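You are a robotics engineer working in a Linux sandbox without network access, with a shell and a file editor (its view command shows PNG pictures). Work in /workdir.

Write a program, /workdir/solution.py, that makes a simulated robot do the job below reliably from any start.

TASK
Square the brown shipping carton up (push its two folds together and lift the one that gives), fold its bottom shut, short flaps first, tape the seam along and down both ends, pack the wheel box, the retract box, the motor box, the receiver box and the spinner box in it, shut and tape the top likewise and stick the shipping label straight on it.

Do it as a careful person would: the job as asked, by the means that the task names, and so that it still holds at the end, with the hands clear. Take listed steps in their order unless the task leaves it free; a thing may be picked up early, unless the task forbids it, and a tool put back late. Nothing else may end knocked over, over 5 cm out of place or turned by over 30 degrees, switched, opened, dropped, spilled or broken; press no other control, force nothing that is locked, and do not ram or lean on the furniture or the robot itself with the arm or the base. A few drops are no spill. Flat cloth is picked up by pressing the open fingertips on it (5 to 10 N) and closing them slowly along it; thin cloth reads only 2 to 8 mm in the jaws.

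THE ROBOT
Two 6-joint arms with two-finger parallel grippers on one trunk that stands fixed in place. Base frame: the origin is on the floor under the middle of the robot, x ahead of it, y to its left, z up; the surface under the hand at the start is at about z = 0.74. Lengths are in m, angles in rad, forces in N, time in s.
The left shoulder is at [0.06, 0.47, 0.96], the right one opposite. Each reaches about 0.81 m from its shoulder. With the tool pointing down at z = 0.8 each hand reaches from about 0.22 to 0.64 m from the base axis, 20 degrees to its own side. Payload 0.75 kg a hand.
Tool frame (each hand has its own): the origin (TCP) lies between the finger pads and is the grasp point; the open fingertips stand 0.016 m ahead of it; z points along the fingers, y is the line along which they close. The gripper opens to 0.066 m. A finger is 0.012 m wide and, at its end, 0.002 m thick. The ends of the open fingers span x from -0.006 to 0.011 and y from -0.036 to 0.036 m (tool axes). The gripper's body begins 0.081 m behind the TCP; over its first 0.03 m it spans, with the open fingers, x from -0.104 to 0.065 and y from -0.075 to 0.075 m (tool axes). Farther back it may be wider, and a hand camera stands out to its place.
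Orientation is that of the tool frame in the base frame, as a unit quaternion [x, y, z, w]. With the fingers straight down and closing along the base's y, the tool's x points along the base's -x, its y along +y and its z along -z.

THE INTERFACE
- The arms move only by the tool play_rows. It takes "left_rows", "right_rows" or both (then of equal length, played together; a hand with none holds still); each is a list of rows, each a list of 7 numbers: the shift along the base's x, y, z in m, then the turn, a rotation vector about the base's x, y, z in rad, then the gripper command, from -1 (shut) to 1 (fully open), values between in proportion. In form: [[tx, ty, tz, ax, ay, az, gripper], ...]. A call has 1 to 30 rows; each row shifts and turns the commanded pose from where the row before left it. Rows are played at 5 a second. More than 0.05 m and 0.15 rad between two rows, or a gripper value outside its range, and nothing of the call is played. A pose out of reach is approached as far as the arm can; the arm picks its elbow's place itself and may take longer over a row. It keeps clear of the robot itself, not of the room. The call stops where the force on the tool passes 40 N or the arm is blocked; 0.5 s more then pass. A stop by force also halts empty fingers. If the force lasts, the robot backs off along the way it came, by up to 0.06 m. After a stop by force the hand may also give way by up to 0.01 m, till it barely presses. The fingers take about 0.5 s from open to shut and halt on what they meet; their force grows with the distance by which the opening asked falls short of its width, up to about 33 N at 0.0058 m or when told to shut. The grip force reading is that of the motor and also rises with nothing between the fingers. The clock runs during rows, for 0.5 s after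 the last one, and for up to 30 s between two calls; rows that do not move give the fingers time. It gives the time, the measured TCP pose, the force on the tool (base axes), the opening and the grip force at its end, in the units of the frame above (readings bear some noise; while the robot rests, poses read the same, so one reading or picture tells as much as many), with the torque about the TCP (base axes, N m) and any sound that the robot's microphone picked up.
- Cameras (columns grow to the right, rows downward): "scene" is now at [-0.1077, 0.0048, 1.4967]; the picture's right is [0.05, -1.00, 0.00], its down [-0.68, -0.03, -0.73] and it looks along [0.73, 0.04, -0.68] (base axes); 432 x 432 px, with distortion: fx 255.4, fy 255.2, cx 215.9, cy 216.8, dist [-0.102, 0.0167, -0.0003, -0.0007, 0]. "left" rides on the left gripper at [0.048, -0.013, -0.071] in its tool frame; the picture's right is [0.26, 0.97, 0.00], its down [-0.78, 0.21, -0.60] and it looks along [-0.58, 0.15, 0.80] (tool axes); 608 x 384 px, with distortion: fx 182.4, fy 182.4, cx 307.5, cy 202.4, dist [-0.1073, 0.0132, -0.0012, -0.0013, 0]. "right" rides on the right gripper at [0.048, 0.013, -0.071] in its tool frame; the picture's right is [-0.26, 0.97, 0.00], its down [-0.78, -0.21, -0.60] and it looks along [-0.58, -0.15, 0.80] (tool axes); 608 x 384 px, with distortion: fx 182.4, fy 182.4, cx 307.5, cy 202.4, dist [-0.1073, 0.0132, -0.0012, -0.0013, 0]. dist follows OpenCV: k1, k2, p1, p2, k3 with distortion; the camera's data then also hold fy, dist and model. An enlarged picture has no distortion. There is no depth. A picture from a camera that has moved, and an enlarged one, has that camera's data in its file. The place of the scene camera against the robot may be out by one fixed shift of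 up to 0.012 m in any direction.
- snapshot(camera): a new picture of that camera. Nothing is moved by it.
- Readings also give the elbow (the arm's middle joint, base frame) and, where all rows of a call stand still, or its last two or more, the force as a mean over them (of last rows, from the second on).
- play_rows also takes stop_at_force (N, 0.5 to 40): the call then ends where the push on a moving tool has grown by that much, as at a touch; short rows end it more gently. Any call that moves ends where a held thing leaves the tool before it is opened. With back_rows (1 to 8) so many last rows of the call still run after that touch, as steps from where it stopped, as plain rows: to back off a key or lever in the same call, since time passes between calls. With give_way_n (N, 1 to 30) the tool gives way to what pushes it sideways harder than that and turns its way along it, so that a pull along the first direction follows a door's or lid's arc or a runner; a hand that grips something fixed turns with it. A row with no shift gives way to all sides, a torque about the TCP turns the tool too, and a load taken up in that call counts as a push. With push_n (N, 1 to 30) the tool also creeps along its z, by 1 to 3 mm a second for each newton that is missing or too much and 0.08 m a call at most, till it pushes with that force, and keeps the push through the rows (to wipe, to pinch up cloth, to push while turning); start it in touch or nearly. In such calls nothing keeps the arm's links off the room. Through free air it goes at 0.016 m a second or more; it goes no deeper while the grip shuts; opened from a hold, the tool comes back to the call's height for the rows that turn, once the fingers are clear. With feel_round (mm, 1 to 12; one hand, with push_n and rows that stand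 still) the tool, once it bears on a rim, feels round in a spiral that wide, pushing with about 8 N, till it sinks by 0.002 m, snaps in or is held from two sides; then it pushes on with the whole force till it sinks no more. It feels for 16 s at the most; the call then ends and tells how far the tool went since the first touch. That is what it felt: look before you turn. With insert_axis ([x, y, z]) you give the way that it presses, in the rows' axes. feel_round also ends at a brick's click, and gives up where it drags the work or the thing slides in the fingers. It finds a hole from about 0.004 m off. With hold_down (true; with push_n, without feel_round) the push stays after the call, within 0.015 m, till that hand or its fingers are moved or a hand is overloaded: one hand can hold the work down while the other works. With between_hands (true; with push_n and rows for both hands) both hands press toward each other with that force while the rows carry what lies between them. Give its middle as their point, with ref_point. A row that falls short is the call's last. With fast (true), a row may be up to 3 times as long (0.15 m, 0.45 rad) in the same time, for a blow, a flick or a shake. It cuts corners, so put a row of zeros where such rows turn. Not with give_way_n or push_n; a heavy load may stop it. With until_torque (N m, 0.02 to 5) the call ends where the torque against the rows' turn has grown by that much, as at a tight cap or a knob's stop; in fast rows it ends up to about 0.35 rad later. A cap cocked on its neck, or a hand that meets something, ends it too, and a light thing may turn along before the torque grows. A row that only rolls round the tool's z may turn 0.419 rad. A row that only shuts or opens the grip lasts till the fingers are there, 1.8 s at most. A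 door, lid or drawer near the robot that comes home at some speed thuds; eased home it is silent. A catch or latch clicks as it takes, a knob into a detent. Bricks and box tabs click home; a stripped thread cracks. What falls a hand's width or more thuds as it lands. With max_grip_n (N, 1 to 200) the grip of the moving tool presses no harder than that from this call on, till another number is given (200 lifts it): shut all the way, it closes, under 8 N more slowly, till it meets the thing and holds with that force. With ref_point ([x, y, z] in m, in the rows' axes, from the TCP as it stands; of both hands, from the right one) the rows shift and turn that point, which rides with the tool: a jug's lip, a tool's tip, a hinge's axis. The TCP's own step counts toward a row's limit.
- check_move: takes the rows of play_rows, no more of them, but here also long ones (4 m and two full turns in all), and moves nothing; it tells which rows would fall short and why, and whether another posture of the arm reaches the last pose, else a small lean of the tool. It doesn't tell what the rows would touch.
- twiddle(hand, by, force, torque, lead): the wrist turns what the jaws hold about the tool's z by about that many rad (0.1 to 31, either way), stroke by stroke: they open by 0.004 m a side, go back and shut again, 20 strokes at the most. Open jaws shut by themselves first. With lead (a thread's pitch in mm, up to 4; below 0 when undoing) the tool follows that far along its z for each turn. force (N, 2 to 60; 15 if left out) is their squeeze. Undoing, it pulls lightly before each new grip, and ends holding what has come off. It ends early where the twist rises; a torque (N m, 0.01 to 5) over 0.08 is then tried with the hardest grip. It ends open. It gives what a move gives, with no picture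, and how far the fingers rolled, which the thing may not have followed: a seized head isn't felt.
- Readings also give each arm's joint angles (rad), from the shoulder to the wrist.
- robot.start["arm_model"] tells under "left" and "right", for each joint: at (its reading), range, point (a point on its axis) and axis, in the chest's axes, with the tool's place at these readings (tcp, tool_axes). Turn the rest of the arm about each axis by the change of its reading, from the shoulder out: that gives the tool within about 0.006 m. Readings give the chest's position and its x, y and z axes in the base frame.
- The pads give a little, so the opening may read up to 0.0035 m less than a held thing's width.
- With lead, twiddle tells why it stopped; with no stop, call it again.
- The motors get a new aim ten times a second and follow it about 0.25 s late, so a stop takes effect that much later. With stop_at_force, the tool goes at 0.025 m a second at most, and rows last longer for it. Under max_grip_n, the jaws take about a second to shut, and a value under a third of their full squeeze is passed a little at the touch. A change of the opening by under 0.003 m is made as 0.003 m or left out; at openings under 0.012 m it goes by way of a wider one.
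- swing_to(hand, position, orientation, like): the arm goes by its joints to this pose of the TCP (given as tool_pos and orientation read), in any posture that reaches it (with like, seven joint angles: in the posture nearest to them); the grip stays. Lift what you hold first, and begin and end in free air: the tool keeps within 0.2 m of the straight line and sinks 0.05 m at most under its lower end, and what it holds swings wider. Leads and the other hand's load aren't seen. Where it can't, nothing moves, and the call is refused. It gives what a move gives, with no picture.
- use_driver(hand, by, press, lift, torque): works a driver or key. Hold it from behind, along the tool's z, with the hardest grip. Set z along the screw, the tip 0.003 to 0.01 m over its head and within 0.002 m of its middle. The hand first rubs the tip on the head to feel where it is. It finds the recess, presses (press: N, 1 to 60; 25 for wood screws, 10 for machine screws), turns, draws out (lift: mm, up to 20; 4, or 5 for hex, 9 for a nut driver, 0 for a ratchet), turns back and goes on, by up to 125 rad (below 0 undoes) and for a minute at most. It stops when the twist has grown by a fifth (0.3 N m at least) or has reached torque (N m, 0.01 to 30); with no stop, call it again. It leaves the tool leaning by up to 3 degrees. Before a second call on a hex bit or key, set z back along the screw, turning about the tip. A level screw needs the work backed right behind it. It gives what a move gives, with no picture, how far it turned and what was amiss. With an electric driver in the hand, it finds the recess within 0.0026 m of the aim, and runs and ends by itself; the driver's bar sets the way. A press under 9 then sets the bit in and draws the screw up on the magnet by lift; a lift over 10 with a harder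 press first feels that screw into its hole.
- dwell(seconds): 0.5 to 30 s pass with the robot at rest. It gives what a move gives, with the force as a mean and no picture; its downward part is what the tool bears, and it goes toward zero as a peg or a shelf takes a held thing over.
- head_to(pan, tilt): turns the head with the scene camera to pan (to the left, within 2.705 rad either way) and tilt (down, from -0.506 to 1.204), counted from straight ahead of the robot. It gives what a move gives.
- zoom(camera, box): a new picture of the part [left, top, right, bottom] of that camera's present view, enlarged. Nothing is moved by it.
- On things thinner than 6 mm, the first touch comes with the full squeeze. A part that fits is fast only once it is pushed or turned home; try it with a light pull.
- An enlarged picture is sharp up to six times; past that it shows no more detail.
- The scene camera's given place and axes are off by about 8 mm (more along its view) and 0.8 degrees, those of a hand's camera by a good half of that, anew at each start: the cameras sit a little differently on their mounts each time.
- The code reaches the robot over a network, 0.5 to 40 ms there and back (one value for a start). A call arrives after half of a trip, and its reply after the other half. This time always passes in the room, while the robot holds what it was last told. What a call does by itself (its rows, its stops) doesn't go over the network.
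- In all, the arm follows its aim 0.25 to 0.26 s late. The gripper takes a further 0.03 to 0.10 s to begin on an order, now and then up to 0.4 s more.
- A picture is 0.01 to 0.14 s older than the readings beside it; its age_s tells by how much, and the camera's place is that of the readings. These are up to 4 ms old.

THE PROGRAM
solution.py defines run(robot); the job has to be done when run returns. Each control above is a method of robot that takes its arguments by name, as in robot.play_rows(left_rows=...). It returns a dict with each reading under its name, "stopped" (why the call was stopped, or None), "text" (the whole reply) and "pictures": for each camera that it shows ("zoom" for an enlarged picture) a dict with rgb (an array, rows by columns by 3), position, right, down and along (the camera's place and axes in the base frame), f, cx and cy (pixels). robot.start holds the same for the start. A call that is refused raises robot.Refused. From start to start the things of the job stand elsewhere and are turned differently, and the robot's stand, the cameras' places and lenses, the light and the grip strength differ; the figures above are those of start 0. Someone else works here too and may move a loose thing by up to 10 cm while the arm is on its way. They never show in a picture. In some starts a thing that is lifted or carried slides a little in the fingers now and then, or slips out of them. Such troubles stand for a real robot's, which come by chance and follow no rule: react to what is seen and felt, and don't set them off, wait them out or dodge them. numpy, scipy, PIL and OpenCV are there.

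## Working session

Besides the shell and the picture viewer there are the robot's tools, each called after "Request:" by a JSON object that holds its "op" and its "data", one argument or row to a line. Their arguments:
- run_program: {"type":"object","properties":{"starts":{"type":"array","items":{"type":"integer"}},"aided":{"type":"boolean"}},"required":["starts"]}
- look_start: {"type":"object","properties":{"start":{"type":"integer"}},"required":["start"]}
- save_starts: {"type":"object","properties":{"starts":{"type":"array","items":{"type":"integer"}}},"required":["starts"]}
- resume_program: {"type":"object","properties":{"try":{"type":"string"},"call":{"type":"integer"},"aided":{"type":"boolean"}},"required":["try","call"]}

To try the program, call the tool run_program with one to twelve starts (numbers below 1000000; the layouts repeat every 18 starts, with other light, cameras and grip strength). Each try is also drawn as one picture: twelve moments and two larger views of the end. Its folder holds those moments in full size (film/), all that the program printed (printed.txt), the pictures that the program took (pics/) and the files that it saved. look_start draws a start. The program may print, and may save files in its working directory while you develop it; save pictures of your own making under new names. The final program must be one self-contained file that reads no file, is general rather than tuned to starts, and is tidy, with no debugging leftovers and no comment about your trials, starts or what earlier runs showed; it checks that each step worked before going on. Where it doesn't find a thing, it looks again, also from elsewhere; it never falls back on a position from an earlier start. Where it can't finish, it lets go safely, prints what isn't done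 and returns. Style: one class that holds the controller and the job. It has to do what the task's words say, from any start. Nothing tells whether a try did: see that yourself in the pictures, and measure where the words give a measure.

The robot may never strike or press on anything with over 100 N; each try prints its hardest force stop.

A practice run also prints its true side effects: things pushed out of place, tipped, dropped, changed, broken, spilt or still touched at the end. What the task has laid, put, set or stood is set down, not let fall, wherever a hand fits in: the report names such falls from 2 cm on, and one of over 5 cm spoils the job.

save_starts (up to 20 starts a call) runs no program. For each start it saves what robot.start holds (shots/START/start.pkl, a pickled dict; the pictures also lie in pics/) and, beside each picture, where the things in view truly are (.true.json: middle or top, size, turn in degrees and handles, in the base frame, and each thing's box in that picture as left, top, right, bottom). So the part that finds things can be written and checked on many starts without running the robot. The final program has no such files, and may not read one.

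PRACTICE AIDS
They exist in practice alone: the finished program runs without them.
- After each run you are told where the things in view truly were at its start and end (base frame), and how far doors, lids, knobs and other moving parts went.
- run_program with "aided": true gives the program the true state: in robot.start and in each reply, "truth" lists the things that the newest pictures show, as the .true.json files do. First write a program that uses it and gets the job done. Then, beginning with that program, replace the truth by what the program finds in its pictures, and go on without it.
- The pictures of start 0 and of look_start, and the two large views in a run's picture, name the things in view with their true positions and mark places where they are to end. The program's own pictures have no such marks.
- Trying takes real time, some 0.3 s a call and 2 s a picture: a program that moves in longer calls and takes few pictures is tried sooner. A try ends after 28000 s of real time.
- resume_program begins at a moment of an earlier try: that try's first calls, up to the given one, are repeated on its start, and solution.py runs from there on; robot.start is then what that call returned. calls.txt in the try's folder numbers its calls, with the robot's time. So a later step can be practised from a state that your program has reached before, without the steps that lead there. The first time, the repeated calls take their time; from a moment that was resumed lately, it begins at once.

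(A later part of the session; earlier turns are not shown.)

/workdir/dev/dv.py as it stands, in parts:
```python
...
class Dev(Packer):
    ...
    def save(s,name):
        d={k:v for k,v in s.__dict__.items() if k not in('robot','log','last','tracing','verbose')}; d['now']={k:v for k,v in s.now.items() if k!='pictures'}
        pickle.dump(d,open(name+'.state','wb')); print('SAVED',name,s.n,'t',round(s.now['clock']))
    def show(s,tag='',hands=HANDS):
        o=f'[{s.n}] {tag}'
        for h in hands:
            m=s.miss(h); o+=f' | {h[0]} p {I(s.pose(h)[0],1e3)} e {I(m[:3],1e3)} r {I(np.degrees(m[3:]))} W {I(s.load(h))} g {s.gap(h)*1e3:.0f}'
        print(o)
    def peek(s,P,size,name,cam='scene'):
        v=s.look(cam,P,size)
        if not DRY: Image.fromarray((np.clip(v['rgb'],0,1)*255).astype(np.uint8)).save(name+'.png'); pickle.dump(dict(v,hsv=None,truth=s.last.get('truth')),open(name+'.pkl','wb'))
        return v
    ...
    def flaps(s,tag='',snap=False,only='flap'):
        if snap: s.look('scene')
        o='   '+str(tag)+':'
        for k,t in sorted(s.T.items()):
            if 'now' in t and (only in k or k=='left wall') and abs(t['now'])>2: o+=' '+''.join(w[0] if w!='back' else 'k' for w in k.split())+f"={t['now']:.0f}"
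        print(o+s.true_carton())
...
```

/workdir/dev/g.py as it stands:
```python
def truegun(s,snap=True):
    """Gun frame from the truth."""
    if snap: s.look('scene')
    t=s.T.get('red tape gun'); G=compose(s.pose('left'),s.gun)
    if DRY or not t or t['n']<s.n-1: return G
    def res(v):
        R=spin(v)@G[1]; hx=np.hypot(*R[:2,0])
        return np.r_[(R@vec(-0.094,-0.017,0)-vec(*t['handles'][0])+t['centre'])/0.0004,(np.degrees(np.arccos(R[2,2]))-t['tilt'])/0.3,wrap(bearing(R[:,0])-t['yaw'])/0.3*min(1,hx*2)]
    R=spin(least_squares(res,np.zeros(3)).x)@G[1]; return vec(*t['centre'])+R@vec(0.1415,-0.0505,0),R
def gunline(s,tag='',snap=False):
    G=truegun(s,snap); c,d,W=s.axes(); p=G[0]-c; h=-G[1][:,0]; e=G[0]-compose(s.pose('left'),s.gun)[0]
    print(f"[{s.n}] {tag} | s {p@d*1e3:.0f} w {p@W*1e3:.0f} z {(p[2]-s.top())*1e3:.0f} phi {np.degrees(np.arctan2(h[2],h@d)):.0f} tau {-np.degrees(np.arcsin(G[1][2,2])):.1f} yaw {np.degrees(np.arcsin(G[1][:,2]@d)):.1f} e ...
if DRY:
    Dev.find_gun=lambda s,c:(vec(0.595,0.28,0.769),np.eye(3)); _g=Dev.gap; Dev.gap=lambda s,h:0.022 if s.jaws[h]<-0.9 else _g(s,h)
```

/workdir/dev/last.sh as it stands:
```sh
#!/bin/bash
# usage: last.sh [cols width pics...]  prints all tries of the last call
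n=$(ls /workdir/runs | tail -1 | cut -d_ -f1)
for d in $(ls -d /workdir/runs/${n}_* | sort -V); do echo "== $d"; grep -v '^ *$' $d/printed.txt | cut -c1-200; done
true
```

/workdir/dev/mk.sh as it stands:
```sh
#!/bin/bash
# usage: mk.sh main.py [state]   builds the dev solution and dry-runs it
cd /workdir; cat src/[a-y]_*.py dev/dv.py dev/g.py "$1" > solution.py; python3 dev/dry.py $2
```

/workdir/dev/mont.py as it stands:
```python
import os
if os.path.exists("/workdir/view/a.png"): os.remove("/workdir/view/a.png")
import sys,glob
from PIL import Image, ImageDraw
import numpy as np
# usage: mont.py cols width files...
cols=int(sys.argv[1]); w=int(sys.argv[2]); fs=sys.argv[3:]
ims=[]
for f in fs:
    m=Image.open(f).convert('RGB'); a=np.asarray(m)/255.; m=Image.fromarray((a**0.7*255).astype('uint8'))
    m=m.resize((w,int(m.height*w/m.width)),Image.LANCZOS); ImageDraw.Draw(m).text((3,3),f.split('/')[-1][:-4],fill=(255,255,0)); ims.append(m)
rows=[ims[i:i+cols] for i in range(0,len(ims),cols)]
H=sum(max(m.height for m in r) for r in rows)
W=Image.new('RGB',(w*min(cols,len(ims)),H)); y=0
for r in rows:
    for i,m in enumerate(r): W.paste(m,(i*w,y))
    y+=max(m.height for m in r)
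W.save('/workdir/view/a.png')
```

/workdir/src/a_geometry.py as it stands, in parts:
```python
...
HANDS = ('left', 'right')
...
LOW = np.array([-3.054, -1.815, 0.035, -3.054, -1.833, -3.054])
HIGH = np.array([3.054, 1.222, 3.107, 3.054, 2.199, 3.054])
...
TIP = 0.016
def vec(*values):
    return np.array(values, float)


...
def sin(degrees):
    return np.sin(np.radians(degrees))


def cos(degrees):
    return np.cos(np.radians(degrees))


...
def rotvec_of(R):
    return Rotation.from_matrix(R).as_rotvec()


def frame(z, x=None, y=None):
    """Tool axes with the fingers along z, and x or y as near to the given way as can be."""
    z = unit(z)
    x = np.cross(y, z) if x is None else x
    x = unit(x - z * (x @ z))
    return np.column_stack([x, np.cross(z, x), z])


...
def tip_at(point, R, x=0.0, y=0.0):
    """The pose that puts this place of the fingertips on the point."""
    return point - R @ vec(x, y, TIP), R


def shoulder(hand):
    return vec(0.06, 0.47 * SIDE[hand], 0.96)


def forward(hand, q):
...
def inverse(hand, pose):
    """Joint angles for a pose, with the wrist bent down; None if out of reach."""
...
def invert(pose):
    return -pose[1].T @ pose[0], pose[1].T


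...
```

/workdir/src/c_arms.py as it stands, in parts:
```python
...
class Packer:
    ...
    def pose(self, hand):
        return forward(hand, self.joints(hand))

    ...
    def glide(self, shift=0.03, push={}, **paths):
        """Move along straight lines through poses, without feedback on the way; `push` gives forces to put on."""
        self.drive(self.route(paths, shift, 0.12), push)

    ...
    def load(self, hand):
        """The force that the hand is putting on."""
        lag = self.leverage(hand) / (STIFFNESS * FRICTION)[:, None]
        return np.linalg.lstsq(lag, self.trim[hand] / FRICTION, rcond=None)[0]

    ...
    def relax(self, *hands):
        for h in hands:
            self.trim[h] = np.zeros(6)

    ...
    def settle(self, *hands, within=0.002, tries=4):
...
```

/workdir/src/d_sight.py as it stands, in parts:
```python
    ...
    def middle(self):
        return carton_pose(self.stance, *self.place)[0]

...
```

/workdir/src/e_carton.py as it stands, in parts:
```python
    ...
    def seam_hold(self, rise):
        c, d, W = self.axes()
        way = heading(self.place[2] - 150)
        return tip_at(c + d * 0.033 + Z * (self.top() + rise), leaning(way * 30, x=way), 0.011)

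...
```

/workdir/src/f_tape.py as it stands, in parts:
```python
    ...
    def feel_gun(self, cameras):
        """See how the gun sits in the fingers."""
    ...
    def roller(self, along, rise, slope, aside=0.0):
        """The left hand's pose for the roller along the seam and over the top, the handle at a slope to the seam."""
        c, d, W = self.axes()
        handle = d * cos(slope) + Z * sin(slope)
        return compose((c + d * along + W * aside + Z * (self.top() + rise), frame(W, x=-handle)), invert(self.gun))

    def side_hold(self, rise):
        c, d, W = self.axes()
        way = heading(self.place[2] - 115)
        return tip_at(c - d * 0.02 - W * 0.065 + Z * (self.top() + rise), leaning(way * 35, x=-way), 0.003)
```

```bash
cd /workdir; cat > dev/lg.py <<'E'
exec(open('/workdir/src/a_geometry.py').read())
import pickle,sys,glob
run,a,b=sys.argv[1],int(sys.argv[2]),int(sys.argv[3])
st=sorted(glob.glob(f'/workdir/runs/{sys.argv[4] if len(sys.argv)>4 else run}/*.state'))
if st: bias=pickle.load(open(st[0],'rb'))['bias']
else:
    l=[l for l in open(f'/workdir/runs/{run}/printed.txt') if l.startswith('calib')][-1].split('|')
    bias={h:np.array(eval(l[i+1]))/1e3 for i,h in enumerate(HANDS)}
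I=lambda v,k=1:','.join(f'{x*k:.0f}' for x in v)
for n,aim,goal,r in pickle.load(open(f'/workdir/runs/{run}/log2.pkl','rb')):
    if a<=n<=b:
        o=str(n)
        for h in HANDS:
            p,R=forward(h,np.delete(r[h+'_joint angles'],2)+bias[h]); g,G=forward(h,goal[h]); tip=p+R[:,2]*TIP
            o+=f" | {h[0]} {I(tip,1e3)} e {I(tip-g-G[:,2]*TIP,1e3)} r {I(np.degrees(rotvec_of(R@G.T)))} F {I(r[h+'_contact_force'])} g{r[h+'_finger_gap']*1e3:.0f}"
        print(o)
E
python3 dev/lg.py 042_start12 48 62; echo;  python3 dev/lg.py 042_start0 50 66; echo; python3 dev/lg.py 042_start0 80 95;echo; python3 dev/lg.py 042_start0 103 116
```

```text
48 | l 424,235,740 e -0,1,-1 r -0,0,-0 F -5,3,4 g0 | r 425,-192,749 e 2,-2,-1 r -0,-0,-0 F -6,-3,3 g0
49 | l 424,234,739 e -1,0,-2 r 0,0,0 F -0,-0,-4 g0 | r 422,-189,750 e -1,1,-0 r 0,0,0 F 3,1,-4 g0
50 | l 425,232,742 e 0,-2,1 r -0,-0,-0 F 7,-4,-6 g0 | r 424,-189,750 e 2,1,-0 r 0,-0,-0 F 8,4,-5 g0
51 | l 425,235,741 e 1,1,0 r 0,-0,0 F -2,-0,-2 g0 | r 423,-190,749 e -0,-0,-1 r -0,-0,0 F 5,2,-1 g0
52 | l 425,234,742 e 1,-0,1 r -0,-0,0 F 0,0,-1 g0 | r 421,-189,749 e -2,1,-1 r 0,0,0 F -0,-0,-2 g0
53 | l 422,228,742 e -3,-2,1 r -0,0,-0 F 3,1,0 g0 | r 419,-184,749 e -3,1,-1 r 0,0,-0 F -1,-4,3 g0
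54 | l 420,227,742 e -4,-3,1 r -1,0,-0 F -0,8,1 g0 | r 418,-184,748 e -5,2,-2 r -0,0,0 F -4,-10,3 g0
55 | l 420,228,742 e -4,-2,1 r -1,0,-1 F 3,9,0 g0 | r 417,-183,768 e -5,1,-3 r -0,1,-0 F -1,-11,-7 g0
56 | l 420,228,742 e -4,-2,1 r -1,0,-0 F 0,18,1 g0 | r 418,-181,777 e -4,1,-2 r -0,0,0 F -1,-19,-4 g0
57 | l 420,228,741 e -5,-2,-0 r -0,0,-0 F -0,20,0 g0 | r 420,-173,804 e -2,2,2 r 0,-0,0 F -2,-21,-0 g0
58 | l 419,228,741 e -6,-0,-0 r -0,1,-1 F -2,16,1 g0 | r 421,-155,839 e -2,9,7 r 1,-1,0 F -1,-14,1 g0
59 | l 418,200,740 e -12,1,-1 r -0,1,-1 F -6,12,1 g0 | r 423,-157,869 e -5,11,4 r 1,-1,1 F -2,-7,-1 g0
60 | l 432,166,747 e -4,-0,6 r -1,0,-0 F -7,11,12 g0 | r 429,-155,893 e -5,10,2 r 1,-0,0 F -0,-3,-2 g0
61 | l 443,141,764 e 4,-4,23 r -2,-0,1 F -10,14,33 g0 | r 431,-134,908 e -7,11,0 r 1,-0,0 F -7,-7,-0 g0
62 | l 445,136,771 e 6,-8,30 r 0,-0,2 F -1,-1,2 g0 | r 434,-117,912 e -4,-16,-3 r 1,-0,0 F 7,4,4 g0

50 | l 436,239,754 e -1,-0,-2 r 0,0,-0 F 5,-3,-5 g0 | r 408,-192,765 e 1,-1,-0 r -0,-0,0 F -2,-2,-1 g0
51 | l 436,236,742 e -0,0,1 r 0,-0,-0 F -5,2,2 g0 | r 408,-187,747 e 1,0,-3 r 0,-0,-0 F -6,-4,3 g0
52 | l 436,236,742 e -0,0,1 r 0,-0,-0 F -6,2,4 g0 | r 407,-189,746 e -0,-2,-4 r -0,0,-0 F 3,2,-5 g0
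53 | l 436,236,742 e -0,0,1 r 0,-0,-0 F -4,2,3 g0 | r 405,-187,750 e -2,0,-0 r -0,0,0 F 2,1,-6 g0
54 | l 436,236,742 e -0,0,1 r 0,-0,-0 F -4,2,3 g0 | r 407,-187,750 e -0,1,0 r -0,-0,0 F 1,1,-2 g0
55 | l 437,235,742 e 1,-0,1 r 0,-0,-0 F -4,2,3 g0 | r 408,-187,751 e 0,1,1 r 0,-0,0 F 2,1,-2 g0
56 | l 428,221,742 e -8,-10,1 r -1,1,-1 F -1,1,2 g0 | r 399,-176,751 e -8,8,1 r 0,0,1 F -2,-0,2 g0
57 | l 428,220,742 e -8,-11,1 r -1,0,-1 F -0,3,1 g0 | r 397,-174,751 e -10,9,1 r 0,0,1 F -3,-4,0 g0
58 | l 418,205,743 e -18,-27,2 r -1,1,-3 F -1,0,1 g0 | r 392,-161,774 e -15,20,3 r 1,-0,2 F -1,-2,-6 g0
59 | l 405,187,744 e -31,-45,3 r -1,1,-5 F -3,3,0 g0 | r 381,-143,785 e -26,37,6 r 1,-0,4 F 0,-0,-6 g0
60 | l 406,186,744 e -31,-45,3 r -1,1,-5 F 1,1,2 g0 | r 380,-135,808 e -28,39,6 r 1,-0,4 F -1,-1,-5 g0
61 | l 412,193,744 e -25,-37,3 r -1,1,-4 F -4,1,2 g0 | r 388,-130,835 e -21,31,4 r 1,-1,3 F 0,0,-6 g0
62 | l 420,176,741 e -20,-24,-0 r -1,1,-3 F -6,3,2 g0 | r 398,-144,865 e -16,22,0 r 1,-0,2 F -0,1,-5 g0
63 | l 425,150,742 e -18,-18,1 r -1,1,-2 F -5,5,3 g0 | r 408,-146,890 e -13,17,-2 r 0,0,1 F 0,1,-5 g0
64 | l 431,131,741 e -15,-14,0 r -1,1,-2 F -6,4,4 g0 | r 414,-129,907 e -12,15,-1 r 0,-0,1 F -7,-6,-0 g0
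65 | l 429,132,742 e -16,-14,1 r -1,1,-2 F 1,-0,2 g0 | r 418,-87,912 e -10,13,-2 r 0,-0,1 F -7,-7,-1 g0
66 | l 439,142,740 e -6,-3,-1 r -0,1,-0 F -5,2,3 g0 | r 414,-234,844 e -5,4,2 r 0,0,0 F 2,0,4 g0

80 | l 424,138,741 e 1,-0,-0 r -0,-0,0 F 1,-1,-1 g0 | r 412,-285,747 e -1,0,-1 r -0,0,0 F 3,1,-5 g0
81 | l 424,138,741 e 0,-1,-0 r -0,-0,0 F 0,-0,-0 g0 | r 413,-285,747 e -0,0,-1 r -0,0,0 F 4,2,-5 g0
82 | l 424,138,741 e 0,-1,-0 r -0,-0,0 F 1,0,-1 g0 | r 414,-285,749 e 1,0,1 r 0,-0,0 F 8,2,-7 g0
83 | l 424,138,741 e 0,-1,-0 r -0,-0,0 F 1,1,-1 g0 | r 413,-285,749 e -1,1,1 r 0,0,-0 F -0,1,-3 g0
84 | l 419,132,741 e -4,-3,-0 r -0,-0,-0 F -0,5,4 g0 | r 410,-279,749 e -3,2,1 r 0,0,-0 F -4,-6,3 g0
85 | l 419,132,740 e -5,-3,-1 r 0,0,-0 F -6,12,6 g0 | r 411,-278,749 e -2,3,1 r 0,0,0 F 0,-11,3 g0
86 | l 420,132,740 e -3,-3,-1 r 0,-0,-1 F 3,9,-2 g0 | r 409,-277,768 e -5,3,-1 r 0,1,0 F -1,-11,-6 g0
87 | l 421,132,740 e -3,-3,-1 r -0,-0,-0 F 6,15,0 g0 | r 409,-274,778 e -4,3,1 r 0,1,0 F 1,-19,-4 g0
88 | l 421,132,740 e -3,-3,-1 r 0,-0,-0 F 6,16,-2 g0 | r 410,-267,805 e -4,4,5 r 1,0,0 F -1,-19,-0 g0
89 | l 419,132,739 e -5,-1,-2 r 0,-0,-1 F 1,14,-2 g0 | r 410,-250,837 e -4,9,8 r 1,-0,0 F -2,-13,1 g0
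90 | l 422,100,739 e -6,-2,-2 r 0,0,-0 F -6,14,2 g0 | r 413,-252,869 e -6,11,7 r 1,-0,1 F -1,-6,-1 g0
91 | l 426,66,738 e -7,-4,-3 r 0,0,-0 F -6,10,3 g0 | r 422,-251,894 e -3,9,5 r 1,-0,0 F 2,-4,-1 g0
92 | l 430,47,738 e -7,-2,-3 r 0,0,-0 F -6,9,3 g0 | r 426,-231,907 e -4,9,1 r 1,-0,0 F -6,-5,3 g0
93 | l 431,47,739 e -5,-2,-2 r 0,1,0 F 0,5,2 g0 | r 427,-193,912 e -4,4,-0 r 0,0,0 F -7,-9,5 g0
94 | l 434,46,739 e -3,-3,-2 r -0,-0,-0 F 2,-0,-1 g0 | r 425,-333,840 e -2,3,1 r 0,-0,-0 F 2,-2,4 g0
95 | l 433,67,765 e -4,3,-6 r 0,1,1 F 7,-5,-5 g0 | r 424,-350,869 e -3,1,-1 r 0,1,-0 F 0,0,-5 g0

103 | l 330,378,1048 e 0,-2,4 r -0,2,-0 F 4,-2,0 g0 | r 313,-162,833 e -3,1,1 r -0,1,1 F -1,-1,4 g66
104 | l 330,378,1048 e 0,-2,4 r -0,2,-0 F 4,-2,1 g0 | r 318,-164,832 e 2,-1,-1 r -0,-0,-0 F 1,1,3 g66
105 | l 330,378,1048 e 0,-2,4 r -0,2,-0 F 4,-1,2 g0 | r 318,-165,833 e 2,-2,1 r -0,-0,-0 F 2,3,-6 g66
106 | l 330,378,1048 e 0,-2,4 r -0,2,-0 F 4,-1,2 g0 | r 315,-163,831 e -1,0,-1 r -0,0,0 F 0,-2,4 g66
107 | l 330,378,1048 e 0,-2,4 r -0,2,-0 F 4,-2,1 g0 | r 337,-165,812 e -3,-1,-1 r -0,0,0 F -3,-4,4 g66
108 | l 330,378,1048 e 0,-2,4 r -0,2,-0 F 4,-1,-1 g0 | r 340,-163,846 e -0,1,1 r -1,-1,1 F 0,-1,-6 g3
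109 | l 330,379,1048 e -0,-1,4 r -0,2,-0 F 4,-2,0 g0 | r 415,2,1002 e -11,1,-19 r -2,4,0 F -9,-10,-4 g2
110 | l 330,379,1048 e -0,-1,4 r -0,2,-0 F 3,-1,-0 g0 | r 418,3,984 e -7,1,3 r -1,3,-0 F 1,-2,18 g2
111 | l 330,379,1048 e -0,-1,4 r -0,2,-0 F 3,-1,0 g0 | r 418,3,984 e -8,1,3 r -1,3,-0 F -1,-1,-0 g43
112 | l 330,379,1048 e -0,-1,4 r -0,2,-0 F 3,-1,-0 g0 | r 424,4,1020 e -2,2,-7 r 2,0,-1 F -10,-11,-6 g43
113 | l 329,379,1048 e -1,-1,4 r -0,2,-0 F 3,-0,0 g0 | r 330,-377,1050 e -0,3,6 r 3,-1,0 F 6,3,1 g42
```

```bash
cd /workdir; ls runs/042_start0/film; python3 dev/mont.py 3 420 runs/042_start0/film/{05,06,08,09,10,11}*
```

```text
00_0s.png
01_11s.png
02_27s.png
03_33s.png
04_46s.png
05_58s.png
06_70s.png
07_83s.png
08_94s.png
09_100s.png
10_116s.png
11_127s.png
```

View /workdir/view/a.png

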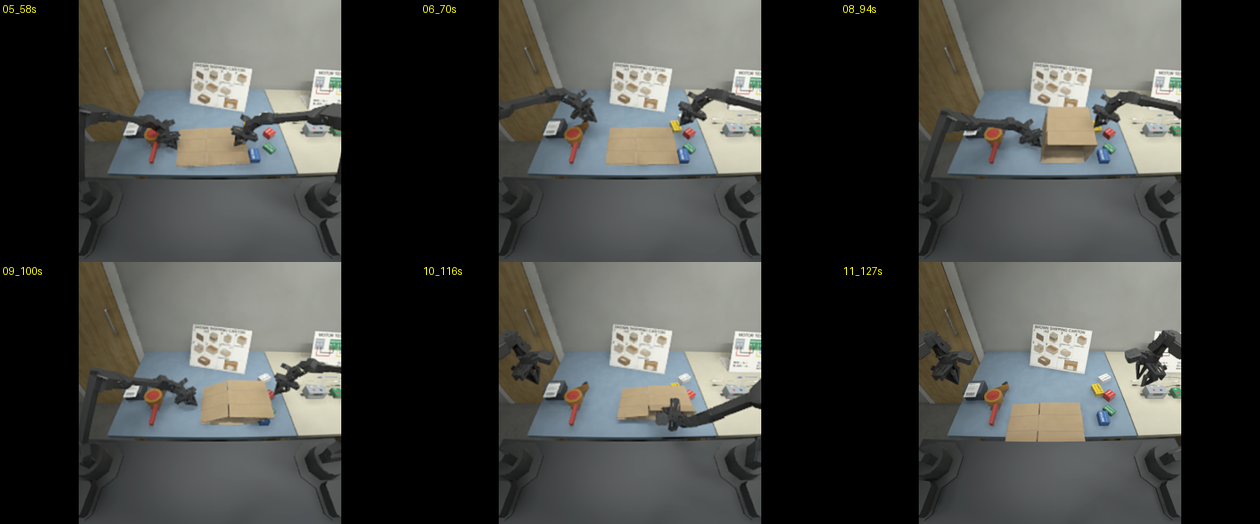

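```bash
cd /workdir; ls runs/042_start5/fit02*; python3 dev/mont.py 2 760 runs/042_start5/fit02[0-3].jpg
```

```text
runs/042_start5/fit020.jpg
runs/042_start5/fit021.jpg
runs/042_start5/fit022.jpg
runs/042_start5/fit023.jpg
```

View /workdir/view/a.png

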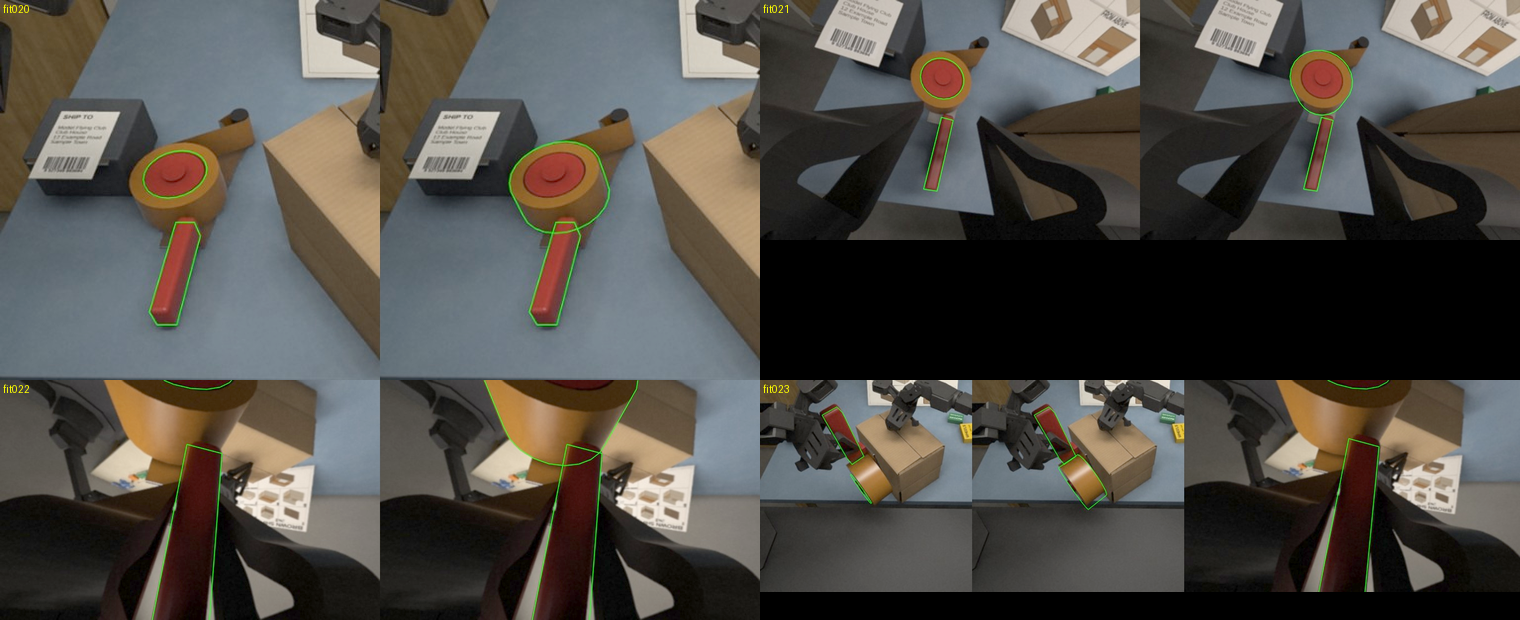

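```bash
cd /workdir; cat > dev/m2.py <<'E'
def main(robot,S):
    s=Dev(robot,'042_start5/up'); S.append(s)
    s.feel_gun(['left'])
    R=s.roller
    s.glide(left=[R(-0.18,0.0,100,0.12),R(-0.17,-0.035,120,0.0)]); s.settle('left'); s.feel_gun(['left']); s.glide(left=R(-0.16,-0.04,120)); s.settle('left'); gunline(s,'pre',True)
    def go(*pts,sh=0.01):
        for p in pts:
            s.glide(sh,left=R(*p)); gunline(s,str(p),True)
        s.flaps(only='bottom')
    go((-0.112,-0.04,120),(-0.112,-0.01,120),(-0.122,0.0,115),(-0.10,0.002,95))
    s.peek(s.middle(),0.4,'a0')
    s.feel_gun(['left']); gunline(s,'felt')
    s.relax('right'); s.glide(right=[s.seam_hold(0.03)]); s.jaws['right']=-1; s.glide(right=[s.side_hold(0.03),s.side_hold(0.008)]); s.settle('right'); s.glide(0.01,{'right':-Z*8},right=s.side_hold(0)); s.flaps(snap=True,only='bottom')
    s.save('mid')
    go((-0.05,0.002,85),(0.03,0.002,70),(0.115,0.002,50))
    s.peek(s.middle(),0.4,'a1'); s.save('end')
    go((0.125,0.002,45),(0.122,-0.02,38),(0.115,-0.045,38))
    s.peek(s.middle(),0.4,'a2'); s.save('wall')
    go((0.115,-0.045,50),(0.115,-0.045,65),(0.17,-0.045,65))
    s.peek(s.middle(),0.4,'a3'); s.show()
E
bash dev/mk.sh dev/m2.py 042_start5/up
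```

```text
dry ok 233
```

Request:
{"op": "resume_program", "data": {
  "try": "042_start5",
  "call": 181,
  "aided": true
}}

```text
start 5: the program ran to its end; ended at 208 s after 1 calls; force stops 0; side effects: spares carton back bottom is still touched; spares carton front bottom is still touched; tape gun is still touched; picture: runs/043_start5/film.png
truly, at the start (base frame, m): wheel box middle [0.549, -0.226, 0.755], turned 5.0 degrees; brown shipping carton inside top [0.39, 0.105, 0.828], turned -90.0 degrees; retract box middle [0.455, -0.412, 0.756], turned -5.0 degrees; motor box middle [0.296, -0.28, 0.76], turned 18.0 degrees; receiver box middle [0.636, -0.187, 0.752], turned 76.0 degrees; spinner box middle [0.356, -0.363, 0.761], turned -173.0 degrees; shipping label middle [0.52, 0.465, 0.815], turned -90.0 degrees; brown shipping carton left wall middle [0.435, 0.14, 0.749], turned to 2.0 degrees (shut 90.0, open 0.0); brown shipping carton left bottom flap middle [0.345, 0.14, 0.749], turned to 0.0 degrees (shut 90.0, open 0.0); brown shipping carton front bottom flap middle [0.341, 0.105, 0.742], turned to 0.0 degrees (shut 90.0, open 0.0); brown shipping carton left top flap middle [0.525, 0.14, 0.749], turned to 0.0 degrees (shut 90.0, open 0.0); red tape gun middle [0.454, 0.33, 0.769], turned 0.0 degrees; brown shipping carton back bottom flap middle [0.341, -0.065, 0.752], turned to 0.0 degrees (shut 90.0, open 0.0); brown shipping carton back wall middle [0.435, -0.065, 0.752], turned to 178.0 degrees (shut 90.0, open 0.0); brown shipping carton back top flap middle [0.529, -0.065, 0.752], turned to 0.0 degrees (shut 90.0, open 0.0); label feeder middle [0.546, 0.465, 0.777], turned -90.0 degrees
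truly, at the end (base frame, m): brown shipping carton middle [0.328, 0.118, 0.876], turned -141.0 degrees; wheel box middle [0.547, -0.229, 0.755], turned 6.0 degrees; brown shipping carton inside top [0.382, 0.051, 0.921], turned -141.0 degrees; retract box middle [0.455, -0.412, 0.756], turned -5.0 degrees; motor box middle [0.296, -0.28, 0.76], turned 18.0 degrees; receiver box middle [0.636, -0.187, 0.752], turned 76.0 degrees; spinner box middle [0.356, -0.363, 0.761], turned -173.0 degrees; brown shipping carton left bottom flap middle [0.44, 0.099, 0.922], turned to 91.3 degrees (shut 90.0, open 0.0); brown shipping carton front bottom flap middle [0.355, 0.084, 0.93], turned to 86.5 degrees (shut 90.0, open 0.0); brown shipping carton back bottom flap middle [0.405, 0.013, 0.93], turned to 86.8 degrees (shut 90.0, open 0.0); red tape gun middle [0.161, 0.107, 1.078], turned -91.0 degrees; brown shipping carton right bottom flap middle [0.32, -0.002, 0.923], turned to 89.7 degrees (shut 90.0, open 0.0); brown shipping carton back wall middle [0.432, -0.021, 0.876], turned to 92.0 degrees (shut 90.0, open 0.0); brown shipping carton right wall middle [0.285, -0.028, 0.876], turned to 88.0 degrees (shut 90.0, open 0.0); brown shipping carton left top flap middle [0.475, 0.126, 0.787], turned to -1.2 degrees (shut 90.0, open 0.0); brown shipping carton front top flap middle [0.328, 0.118, 0.783], turned to 0.2 degrees (shut 90.0, open 0.0)
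truly, parts that move: brown shipping carton left wall turns from 90 (shut) to 0 (open) degrees: 2 at the start, 2 to 92.6 on the way, 88 at the end; brown shipping carton left bottom flap turns from 90 (shut) to 0 (open) degrees: 0 at the start, -1.2 to 172 on the way, 91.3 at the end; brown shipping carton front bottom flap turns from 90 (shut) to 0 (open) degrees: 0 at the start, -3.4 to 90.3 on the way, 86.5 at the end; brown shipping carton left top flap turns from 90 (shut) to 0 (open) degrees: 0 at the start, -1.4 to 0 on the way, -1.2 at the end; brown shipping carton back bottom flap turns from 90 (shut) to 0 (open) degrees: 0 at the start, -20.4 to 90.4 on the way, 86.8 at the end; brown shipping carton back wall turns from 90 (shut) to 0 (open) degrees: 178 at the start, 87.4 to 178 on the way, 92 at the end; brown shipping carton back top flap turns from 90 (shut) to 0 (open) degrees: 0 at the start, -2.5 to 2.9 on the way, 1.8 at the end; brown shipping carton right bottom flap turns from 90 (shut) to 0 (open) degrees: 89.7 at the start, 89.7 to 89.7 on the way, 89.7 at the end
```

```bash
cd /workdir; bash dev/last.sh; ls runs/043_start5; tail -5 runs/042_start5/calls.txt
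```

```text
== /workdir/runs/043_start5
in glide
    self.drive(self.route(paths, shift, 0.12), push)
               ~~~~~~~~~~^^^^^^^^^^^^^^^^^^^^
  File "solution.py", line 439, in route
    out[h] += [self.solve(h, between(here[h], there[h], (k + 1) / count)) for k in range(count)]
               ~~~~~~~~~~^^^^^^^^^^^^^^^^^^^^^^^^^^^^^^^^^^^^^^^^^^^^^^^^
  File "solution.py", line 398, in solve
    raise RuntimeError(f'the {hand} hand cannot reach {pose[0].round(3)}')
RuntimeError: the left hand cannot reach [ 0.149 -0.143  1.057]
calls.txt
film
film.png
fit001.jpg
log2.pkl
pics
printed.txt
solution.py
184 207.9 s zoom
185 207.9 s snapshot
186 208.0 s snapshot
187 208.0 s zoom
188 208.1 s snapshot
```

```bash
cd /workdir; cat > dev/off.py <<'E'
# offline helpers
import glob,sys,pickle
exec(''.join(open(f).read() for f in sorted(glob.glob('/workdir/src/[a-y]_*.py'))))
sys.path.insert(0,'/workdir/dev'); import base
from scipy.spatial import cKDTree
np.set_printoptions(precision=3,suppress=True,linewidth=200)
def new(stance='on stilts',place=(0.37,0.06,41,90),pitch=45):
    s=Packer.__new__(Packer); s.stance=stance; s.place=vec(*place); s.upper=np.full(4,90.); s.lower=np.zeros(4)
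    s.gun=invert(tip_at(vec(-0.19,0.0335,-0.016),frame(X*cos(pitch)-Z*sin(pitch),x=X))); return s
def raw(hand,pose):
    global LOW,HIGH
    l,h=LOW,HIGH; LOW,HIGH=l-9,h+9
    q=inverse(hand,pose); LOW,HIGH=l,h; return q
def info(hand,pose):
    d=np.linalg.norm(pose[0]-pose[1][:,2]*0.2-shoulder(hand)); q=raw(hand,pose)
    return d,(None if q is None else np.minimum(q-LOW,HIGH-q).min()),q
E
cat > dev/t9.py <<'E'
exec(open('/workdir/dev/off.py').read())
path=[(-0.17,-0.035,120),(-0.16,-0.04,110),(-0.135,-0.04,120),(-0.135,0,115),(-0.10,0.012,95),(0.03,0.012,70),(0.115,0.012,50),(0.135,-0.02,38),(0.135,-0.045,38),(0.14,-0.045,65),(0.17,-0.045,65)]
for stance in('on stilts','upright'):
  for pitch in (38,45,52,58):
    s=new(stance,(0.38,0.05,39,90),pitch); print(stance,pitch,' '.join(f'{info("left",s.roller(*p))[0]:.3f}/{(info("left",s.roller(*p))[1] or -1):.2f}' for p in path))
s=new(pitch=52)
for p in path: print(p,s.roller(*p)[0],info('left',s.roller(*p))[2])
d=pickle.load(open('/workdir/runs/042_start5/up.state','rb')); print(d['gun'],d['place'])
E
python3 dev/t9.py
```

```text
on stilts 38 0.615/-1.00 0.587/0.55 0.591/0.46 0.600/0.45 0.562/0.87 0.539/0.98 0.583/0.62 0.595/0.37 0.588/0.39 0.548/0.79 0.562/0.72
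on stilts 45 0.590/0.45 0.562/0.67 0.566/0.59 0.575/0.65 0.537/0.97 0.513/1.07 0.557/0.75 0.569/0.53 0.562/0.52 0.522/0.87 0.536/0.81
on stilts 52 0.566/0.57 0.538/0.74 0.542/0.67 0.550/0.75 0.512/1.04 0.487/1.14 0.531/0.84 0.543/0.63 0.536/0.61 0.497/0.94 0.511/0.88
on stilts 58 0.546/0.63 0.519/0.79 0.521/0.72 0.529/0.81 0.491/1.08 0.465/1.18 0.509/0.90 0.521/0.70 0.514/0.67 0.475/0.98 0.490/0.92
upright 38 0.589/0.34 0.556/0.58 0.565/0.47 0.566/0.57 0.517/0.91 0.493/1.00 0.549/0.65 0.574/0.38 0.569/0.36 0.513/0.77 0.528/0.71
upright 45 0.566/0.45 0.533/0.64 0.541/0.55 0.542/0.66 0.492/0.97 0.467/1.06 0.523/0.73 0.548/0.48 0.544/0.45 0.488/0.83 0.504/0.77
upright 52 0.543/0.52 0.510/0.69 0.518/0.60 0.518/0.72 0.468/1.02 0.442/1.10 0.498/0.80 0.523/0.55 0.519/0.52 0.464/0.87 0.480/0.82
upright 58 0.524/0.56 0.492/0.72 0.499/0.64 0.499/0.75 0.449/1.04 0.421/1.13 0.476/0.84 0.502/0.60 0.498/0.56 0.445/0.89 0.460/0.84
(-0.17, -0.035, 120) [ 0.147 -0.139  1.052] [ 1.69   0.674  0.892 -0.976  1.267  0.734]
(-0.16, -0.04, 110) [ 0.176 -0.113  1.067] [ 1.61   0.484  1.137 -0.895  1.094  0.837]
(-0.135, -0.04, 120) [ 0.173 -0.116  1.047] [ 1.643  0.56   1.108 -1.     1.173  0.797]
(-0.135, 0, 115) [ 0.184 -0.106  1.097] [ 1.609  0.483  1.05  -0.905  1.186  0.711]
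(-0.1, 0.012, 95) [ 0.258 -0.041  1.139] [ 1.357  0.169  1.349 -0.582  0.886  0.658]
(0.03, 0.012, 70) [0.423 0.101 1.142] [ 0.652  0.022  1.553  0.566  0.75  -0.284]
(0.115, 0.012, 50) [0.537 0.2   1.117] [ 0.224  0.296  1.335  1.053  1.125 -0.574]
(0.135, -0.02, 38) [0.577 0.236 1.06 ] [ 0.106  0.499  1.271  1.223  1.249 -0.641]
(0.135, -0.045, 38) [0.577 0.236 1.035] [ 0.106  0.52   1.321  1.247  1.226 -0.712]
(0.14, -0.045, 65) [0.519 0.185 1.081] [ 0.323  0.208  1.527  0.934  0.888 -0.739]
(0.17, -0.045, 65) [0.541 0.204 1.081] [ 0.263  0.261  1.45   0.938  0.95  -0.76 ]
(array([0.146, 0.034, 0.139]), array([[ 0.707,  0.   ,  0.707],
       [ 0.   , -1.   ,  0.   ],
       [ 0.707,  0.   , -0.707]])) [ 0.381  0.052 39.056 88.608]
```

```bash
cd /workdir; python3 - <<'E'
s=open('dev/m2.py').read()
s=s.replace("[R(-0.18,0.0,100,0.12),R(-0.17,-0.035,120,0.0)]","[R(-0.17,0.0,95,0.12),R(-0.165,-0.035,105,0.0)]").replace("R(-0.16,-0.04,120)","R(-0.155,-0.04,112)").replace("(-0.112,-0.04,120),(-0.112,-0.01,120),(-0.122,0.0,115)","(-0.112,-0.04,115),(-0.112,-0.01,115),(-0.122,0.0,110)")
open('dev/m2.py','w').write(s)
E
bash dev/mk.sh dev/m2.py 042_start5/up
```

```text
dry ok 233
```

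Request:
{"op": "resume_program", "data": {
  "try": "042_start5",
  "call": 181,
  "aided": true
}}

```text
start 5: the program ran to its end; ended at 250 s after 49 calls; force stops 0; side effects: tape gun is still touched; spares carton back bottom is still touched; picture: runs/044_start5/film.png
truly, at the start (base frame, m): wheel box middle [0.549, -0.226, 0.755], turned 5.0 degrees; brown shipping carton inside top [0.39, 0.105, 0.828], turned -90.0 degrees; retract box middle [0.455, -0.412, 0.756], turned -5.0 degrees; motor box middle [0.296, -0.28, 0.76], turned 18.0 degrees; receiver box middle [0.636, -0.187, 0.752], turned 76.0 degrees; spinner box middle [0.356, -0.363, 0.761], turned -173.0 degrees; shipping label middle [0.52, 0.465, 0.815], turned -90.0 degrees; brown shipping carton left wall middle [0.435, 0.14, 0.749], turned to 2.0 degrees (shut 90.0, open 0.0); brown shipping carton left bottom flap middle [0.345, 0.14, 0.749], turned to 0.0 degrees (shut 90.0, open 0.0); brown shipping carton front bottom flap middle [0.341, 0.105, 0.742], turned to 0.0 degrees (shut 90.0, open 0.0); brown shipping carton left top flap middle [0.525, 0.14, 0.749], turned to 0.0 degrees (shut 90.0, open 0.0); red tape gun middle [0.454, 0.33, 0.769], turned 0.0 degrees; brown shipping carton back bottom flap middle [0.341, -0.065, 0.752], turned to 0.0 degrees (shut 90.0, open 0.0); brown shipping carton back wall middle [0.435, -0.065, 0.752], turned to 178.0 degrees (shut 90.0, open 0.0); brown shipping carton back top flap middle [0.529, -0.065, 0.752], turned to 0.0 degrees (shut 90.0, open 0.0); label feeder middle [0.546, 0.465, 0.777], turned -90.0 degrees
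truly, at the end (base frame, m): brown shipping carton middle [0.409, 0.057, 0.876], turned 163.0 degrees; wheel box middle [0.547, -0.229, 0.755], turned 6.0 degrees; brown shipping carton inside top [0.384, -0.026, 0.921], turned 163.0 degrees; retract box middle [0.455, -0.412, 0.756], turned -5.0 degrees; motor box middle [0.296, -0.28, 0.76], turned 18.0 degrees; receiver box middle [0.636, -0.187, 0.752], turned 76.0 degrees; spinner box middle [0.356, -0.363, 0.761], turned -173.0 degrees; shipping label middle [0.52, 0.465, 0.815], turned -90.0 degrees; brown shipping carton back bottom flap middle [0.365, -0.066, 0.927], turned to 90.3 degrees (shut 90.0, open 0.0); brown shipping carton left bottom flap middle [0.457, -0.047, 0.922], turned to 91.1 degrees (shut 90.0, open 0.0); red tape gun middle [0.53, 0.175, 1.036], turned -155.0 degrees; brown shipping carton right bottom flap middle [0.305, -0.004, 0.923], turned to 90.4 degrees (shut 90.0, open 0.0); brown shipping carton back wall middle [0.353, -0.108, 0.876], turned to 92.2 degrees (shut 90.0, open 0.0); brown shipping carton front bottom flap middle [0.42, 0.093, 0.948], turned to -60.9 degrees (shut 90.0, open 0.0); brown shipping carton left wall middle [0.497, -0.061, 0.876], turned to 87.8 degrees (shut 90.0, open 0.0); brown shipping carton right wall middle [0.264, 0.01, 0.876], turned to 87.8 degrees (shut 90.0, open 0.0)
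truly, parts that move: brown shipping carton left wall turns from 90 (shut) to 0 (open) degrees: 2 at the start, 2 to 87.8 on the way, 87.8 at the end; brown shipping carton left bottom flap turns from 90 (shut) to 0 (open) degrees: 0 at the start, 0 to 91.3 on the way, 91.1 at the end; brown shipping carton front bottom flap turns from 90 (shut) to 0 (open) degrees: 0 at the start, -108.3 to 86.7 on the way, -60.9 at the end; brown shipping carton left top flap turns from 90 (shut) to 0 (open) degrees: 0 at the start, -1.2 to 0 on the way, -1.2 at the end; brown shipping carton back bottom flap turns from 90 (shut) to 0 (open) degrees: 0 at the start, 0 to 90.3 on the way, 90.3 at the end; brown shipping carton back wall turns from 90 (shut) to 0 (open) degrees: 178 at the start, 90.4 to 178 on the way, 92.2 at the end; brown shipping carton back top flap turns from 90 (shut) to 0 (open) degrees: 0 at the start, 0 to 0 on the way, 0 at the end; brown shipping carton right bottom flap turns from 90 (shut) to 0 (open) degrees: 89.7 at the start, 88.4 to 90.8 on the way, 90.4 at the end
```

```bash
cd /workdir; bash dev/last.sh; python3 dev/mont.py 4 400 runs/044_start5/a?.png
```

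```text
== /workdir/runs/044_start5
[191] pre | s -156 w -4 z -31 phi 112 tau -0.1 yaw 1.2 err -1,-4,8 g 22
[193] (-0.112, -0.04, 115) | s -139 w -1 z -44 phi 112 tau 0.2 yaw 0.7 err -6,-4,5 g 22
[195] (-0.112, -0.01, 115) | s -138 w -1 z -10 phi 111 tau 1.0 yaw 0.5 err -6,-4,4 g 22
[197] (-0.122, 0.0, 110) | s -139 w -3 z -3 phi 107 tau 0.1 yaw -0.2 err -7,-3,4 g 22
  <198 play_rows> heard: rip
[199] (-0.1, 0.002, 95) | s -133 w -3 z 2 phi 90 tau -0.0 yaw 1.3 err -7,-4,6 g 22
   : kbf=87 fbf=87 lbf=91 lw=88 rbf=90 in 382,51,921 yaw 39
[201] felt | s -133 w -3 z 2 phi 90 tau -0.0 yaw 1.3 err 2,-4,8 g 22
  <202 play_rows> heard: rip
   : kbf=90 fbf=42 lbf=91 lw=88 rbf=90 in 393,-40,921 yaw 11
SAVED mid 209 t 231
[211] (-0.05, 0.002, 85) | s -65 w -9 z 7 phi 84 tau -0.1 yaw 4.5 err 5,-7,7 g 22
[213] (0.03, 0.002, 70) | s -4 w -7 z 14 phi 67 tau -0.1 yaw 2.7 err 3,-8,7 g 22
[215] (0.115, 0.002, 50) | s 106 w -3 z 16 phi 46 tau -0.0 yaw 2.0 err -7,-6,13 g 23
   : kbf=90 fbf=-86 lbf=91 lw=88 rbf=90 in 384,-25,921 yaw 343
SAVED end 216 t 240
[218] (0.125, 0.002, 45) | s 123 w -3 z 12 phi 43 tau -0.1 yaw 1.5 err -2,-5,9 g 22
[220] (0.122, -0.02, 38) | s 124 w 0 z -13 phi 37 tau 1.0 yaw 2.7 err 1,-6,8 g 22
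[222] (0.115, -0.045, 38) | s 135 w 8 z -51 phi 41 tau -1.9 yaw 3.6 err 14,6,-1 g 22
   : kbf=90 fbf=-106 lbf=91 lw=88 rbf=90 true 381,-25,876 yaw 343
SAVED wall 223 t 245
[225] (0.115, -0.045, 50) | s 139 w 8 z -50 phi 54 tau -3.0 yaw 3.0 err 13,5,2 g 22
[227] (0.115, -0.045, 65) | s 144 w 7 z -45 phi 69 tau -3.2 yaw 3.4 err 14,3,5 g 22
[229] (0.17, -0.045, 65) | s 190 w 12 z -44 phi 69 tau -4.0 yaw 3.9 err 13,5,5 g 22
   : kbf=90 fbf=-61 lbf=91 lw=88 rbf=90 true 380,-26,876 yaw 343
[230]  | l p 562,193,1083 e 3,4,-4 r 1,1,-0 W -2,1,-2 g 22 | r p 395,-15,927 e -13,7,-15 r -2,1,1 W -0,-0,-8 g 0
```

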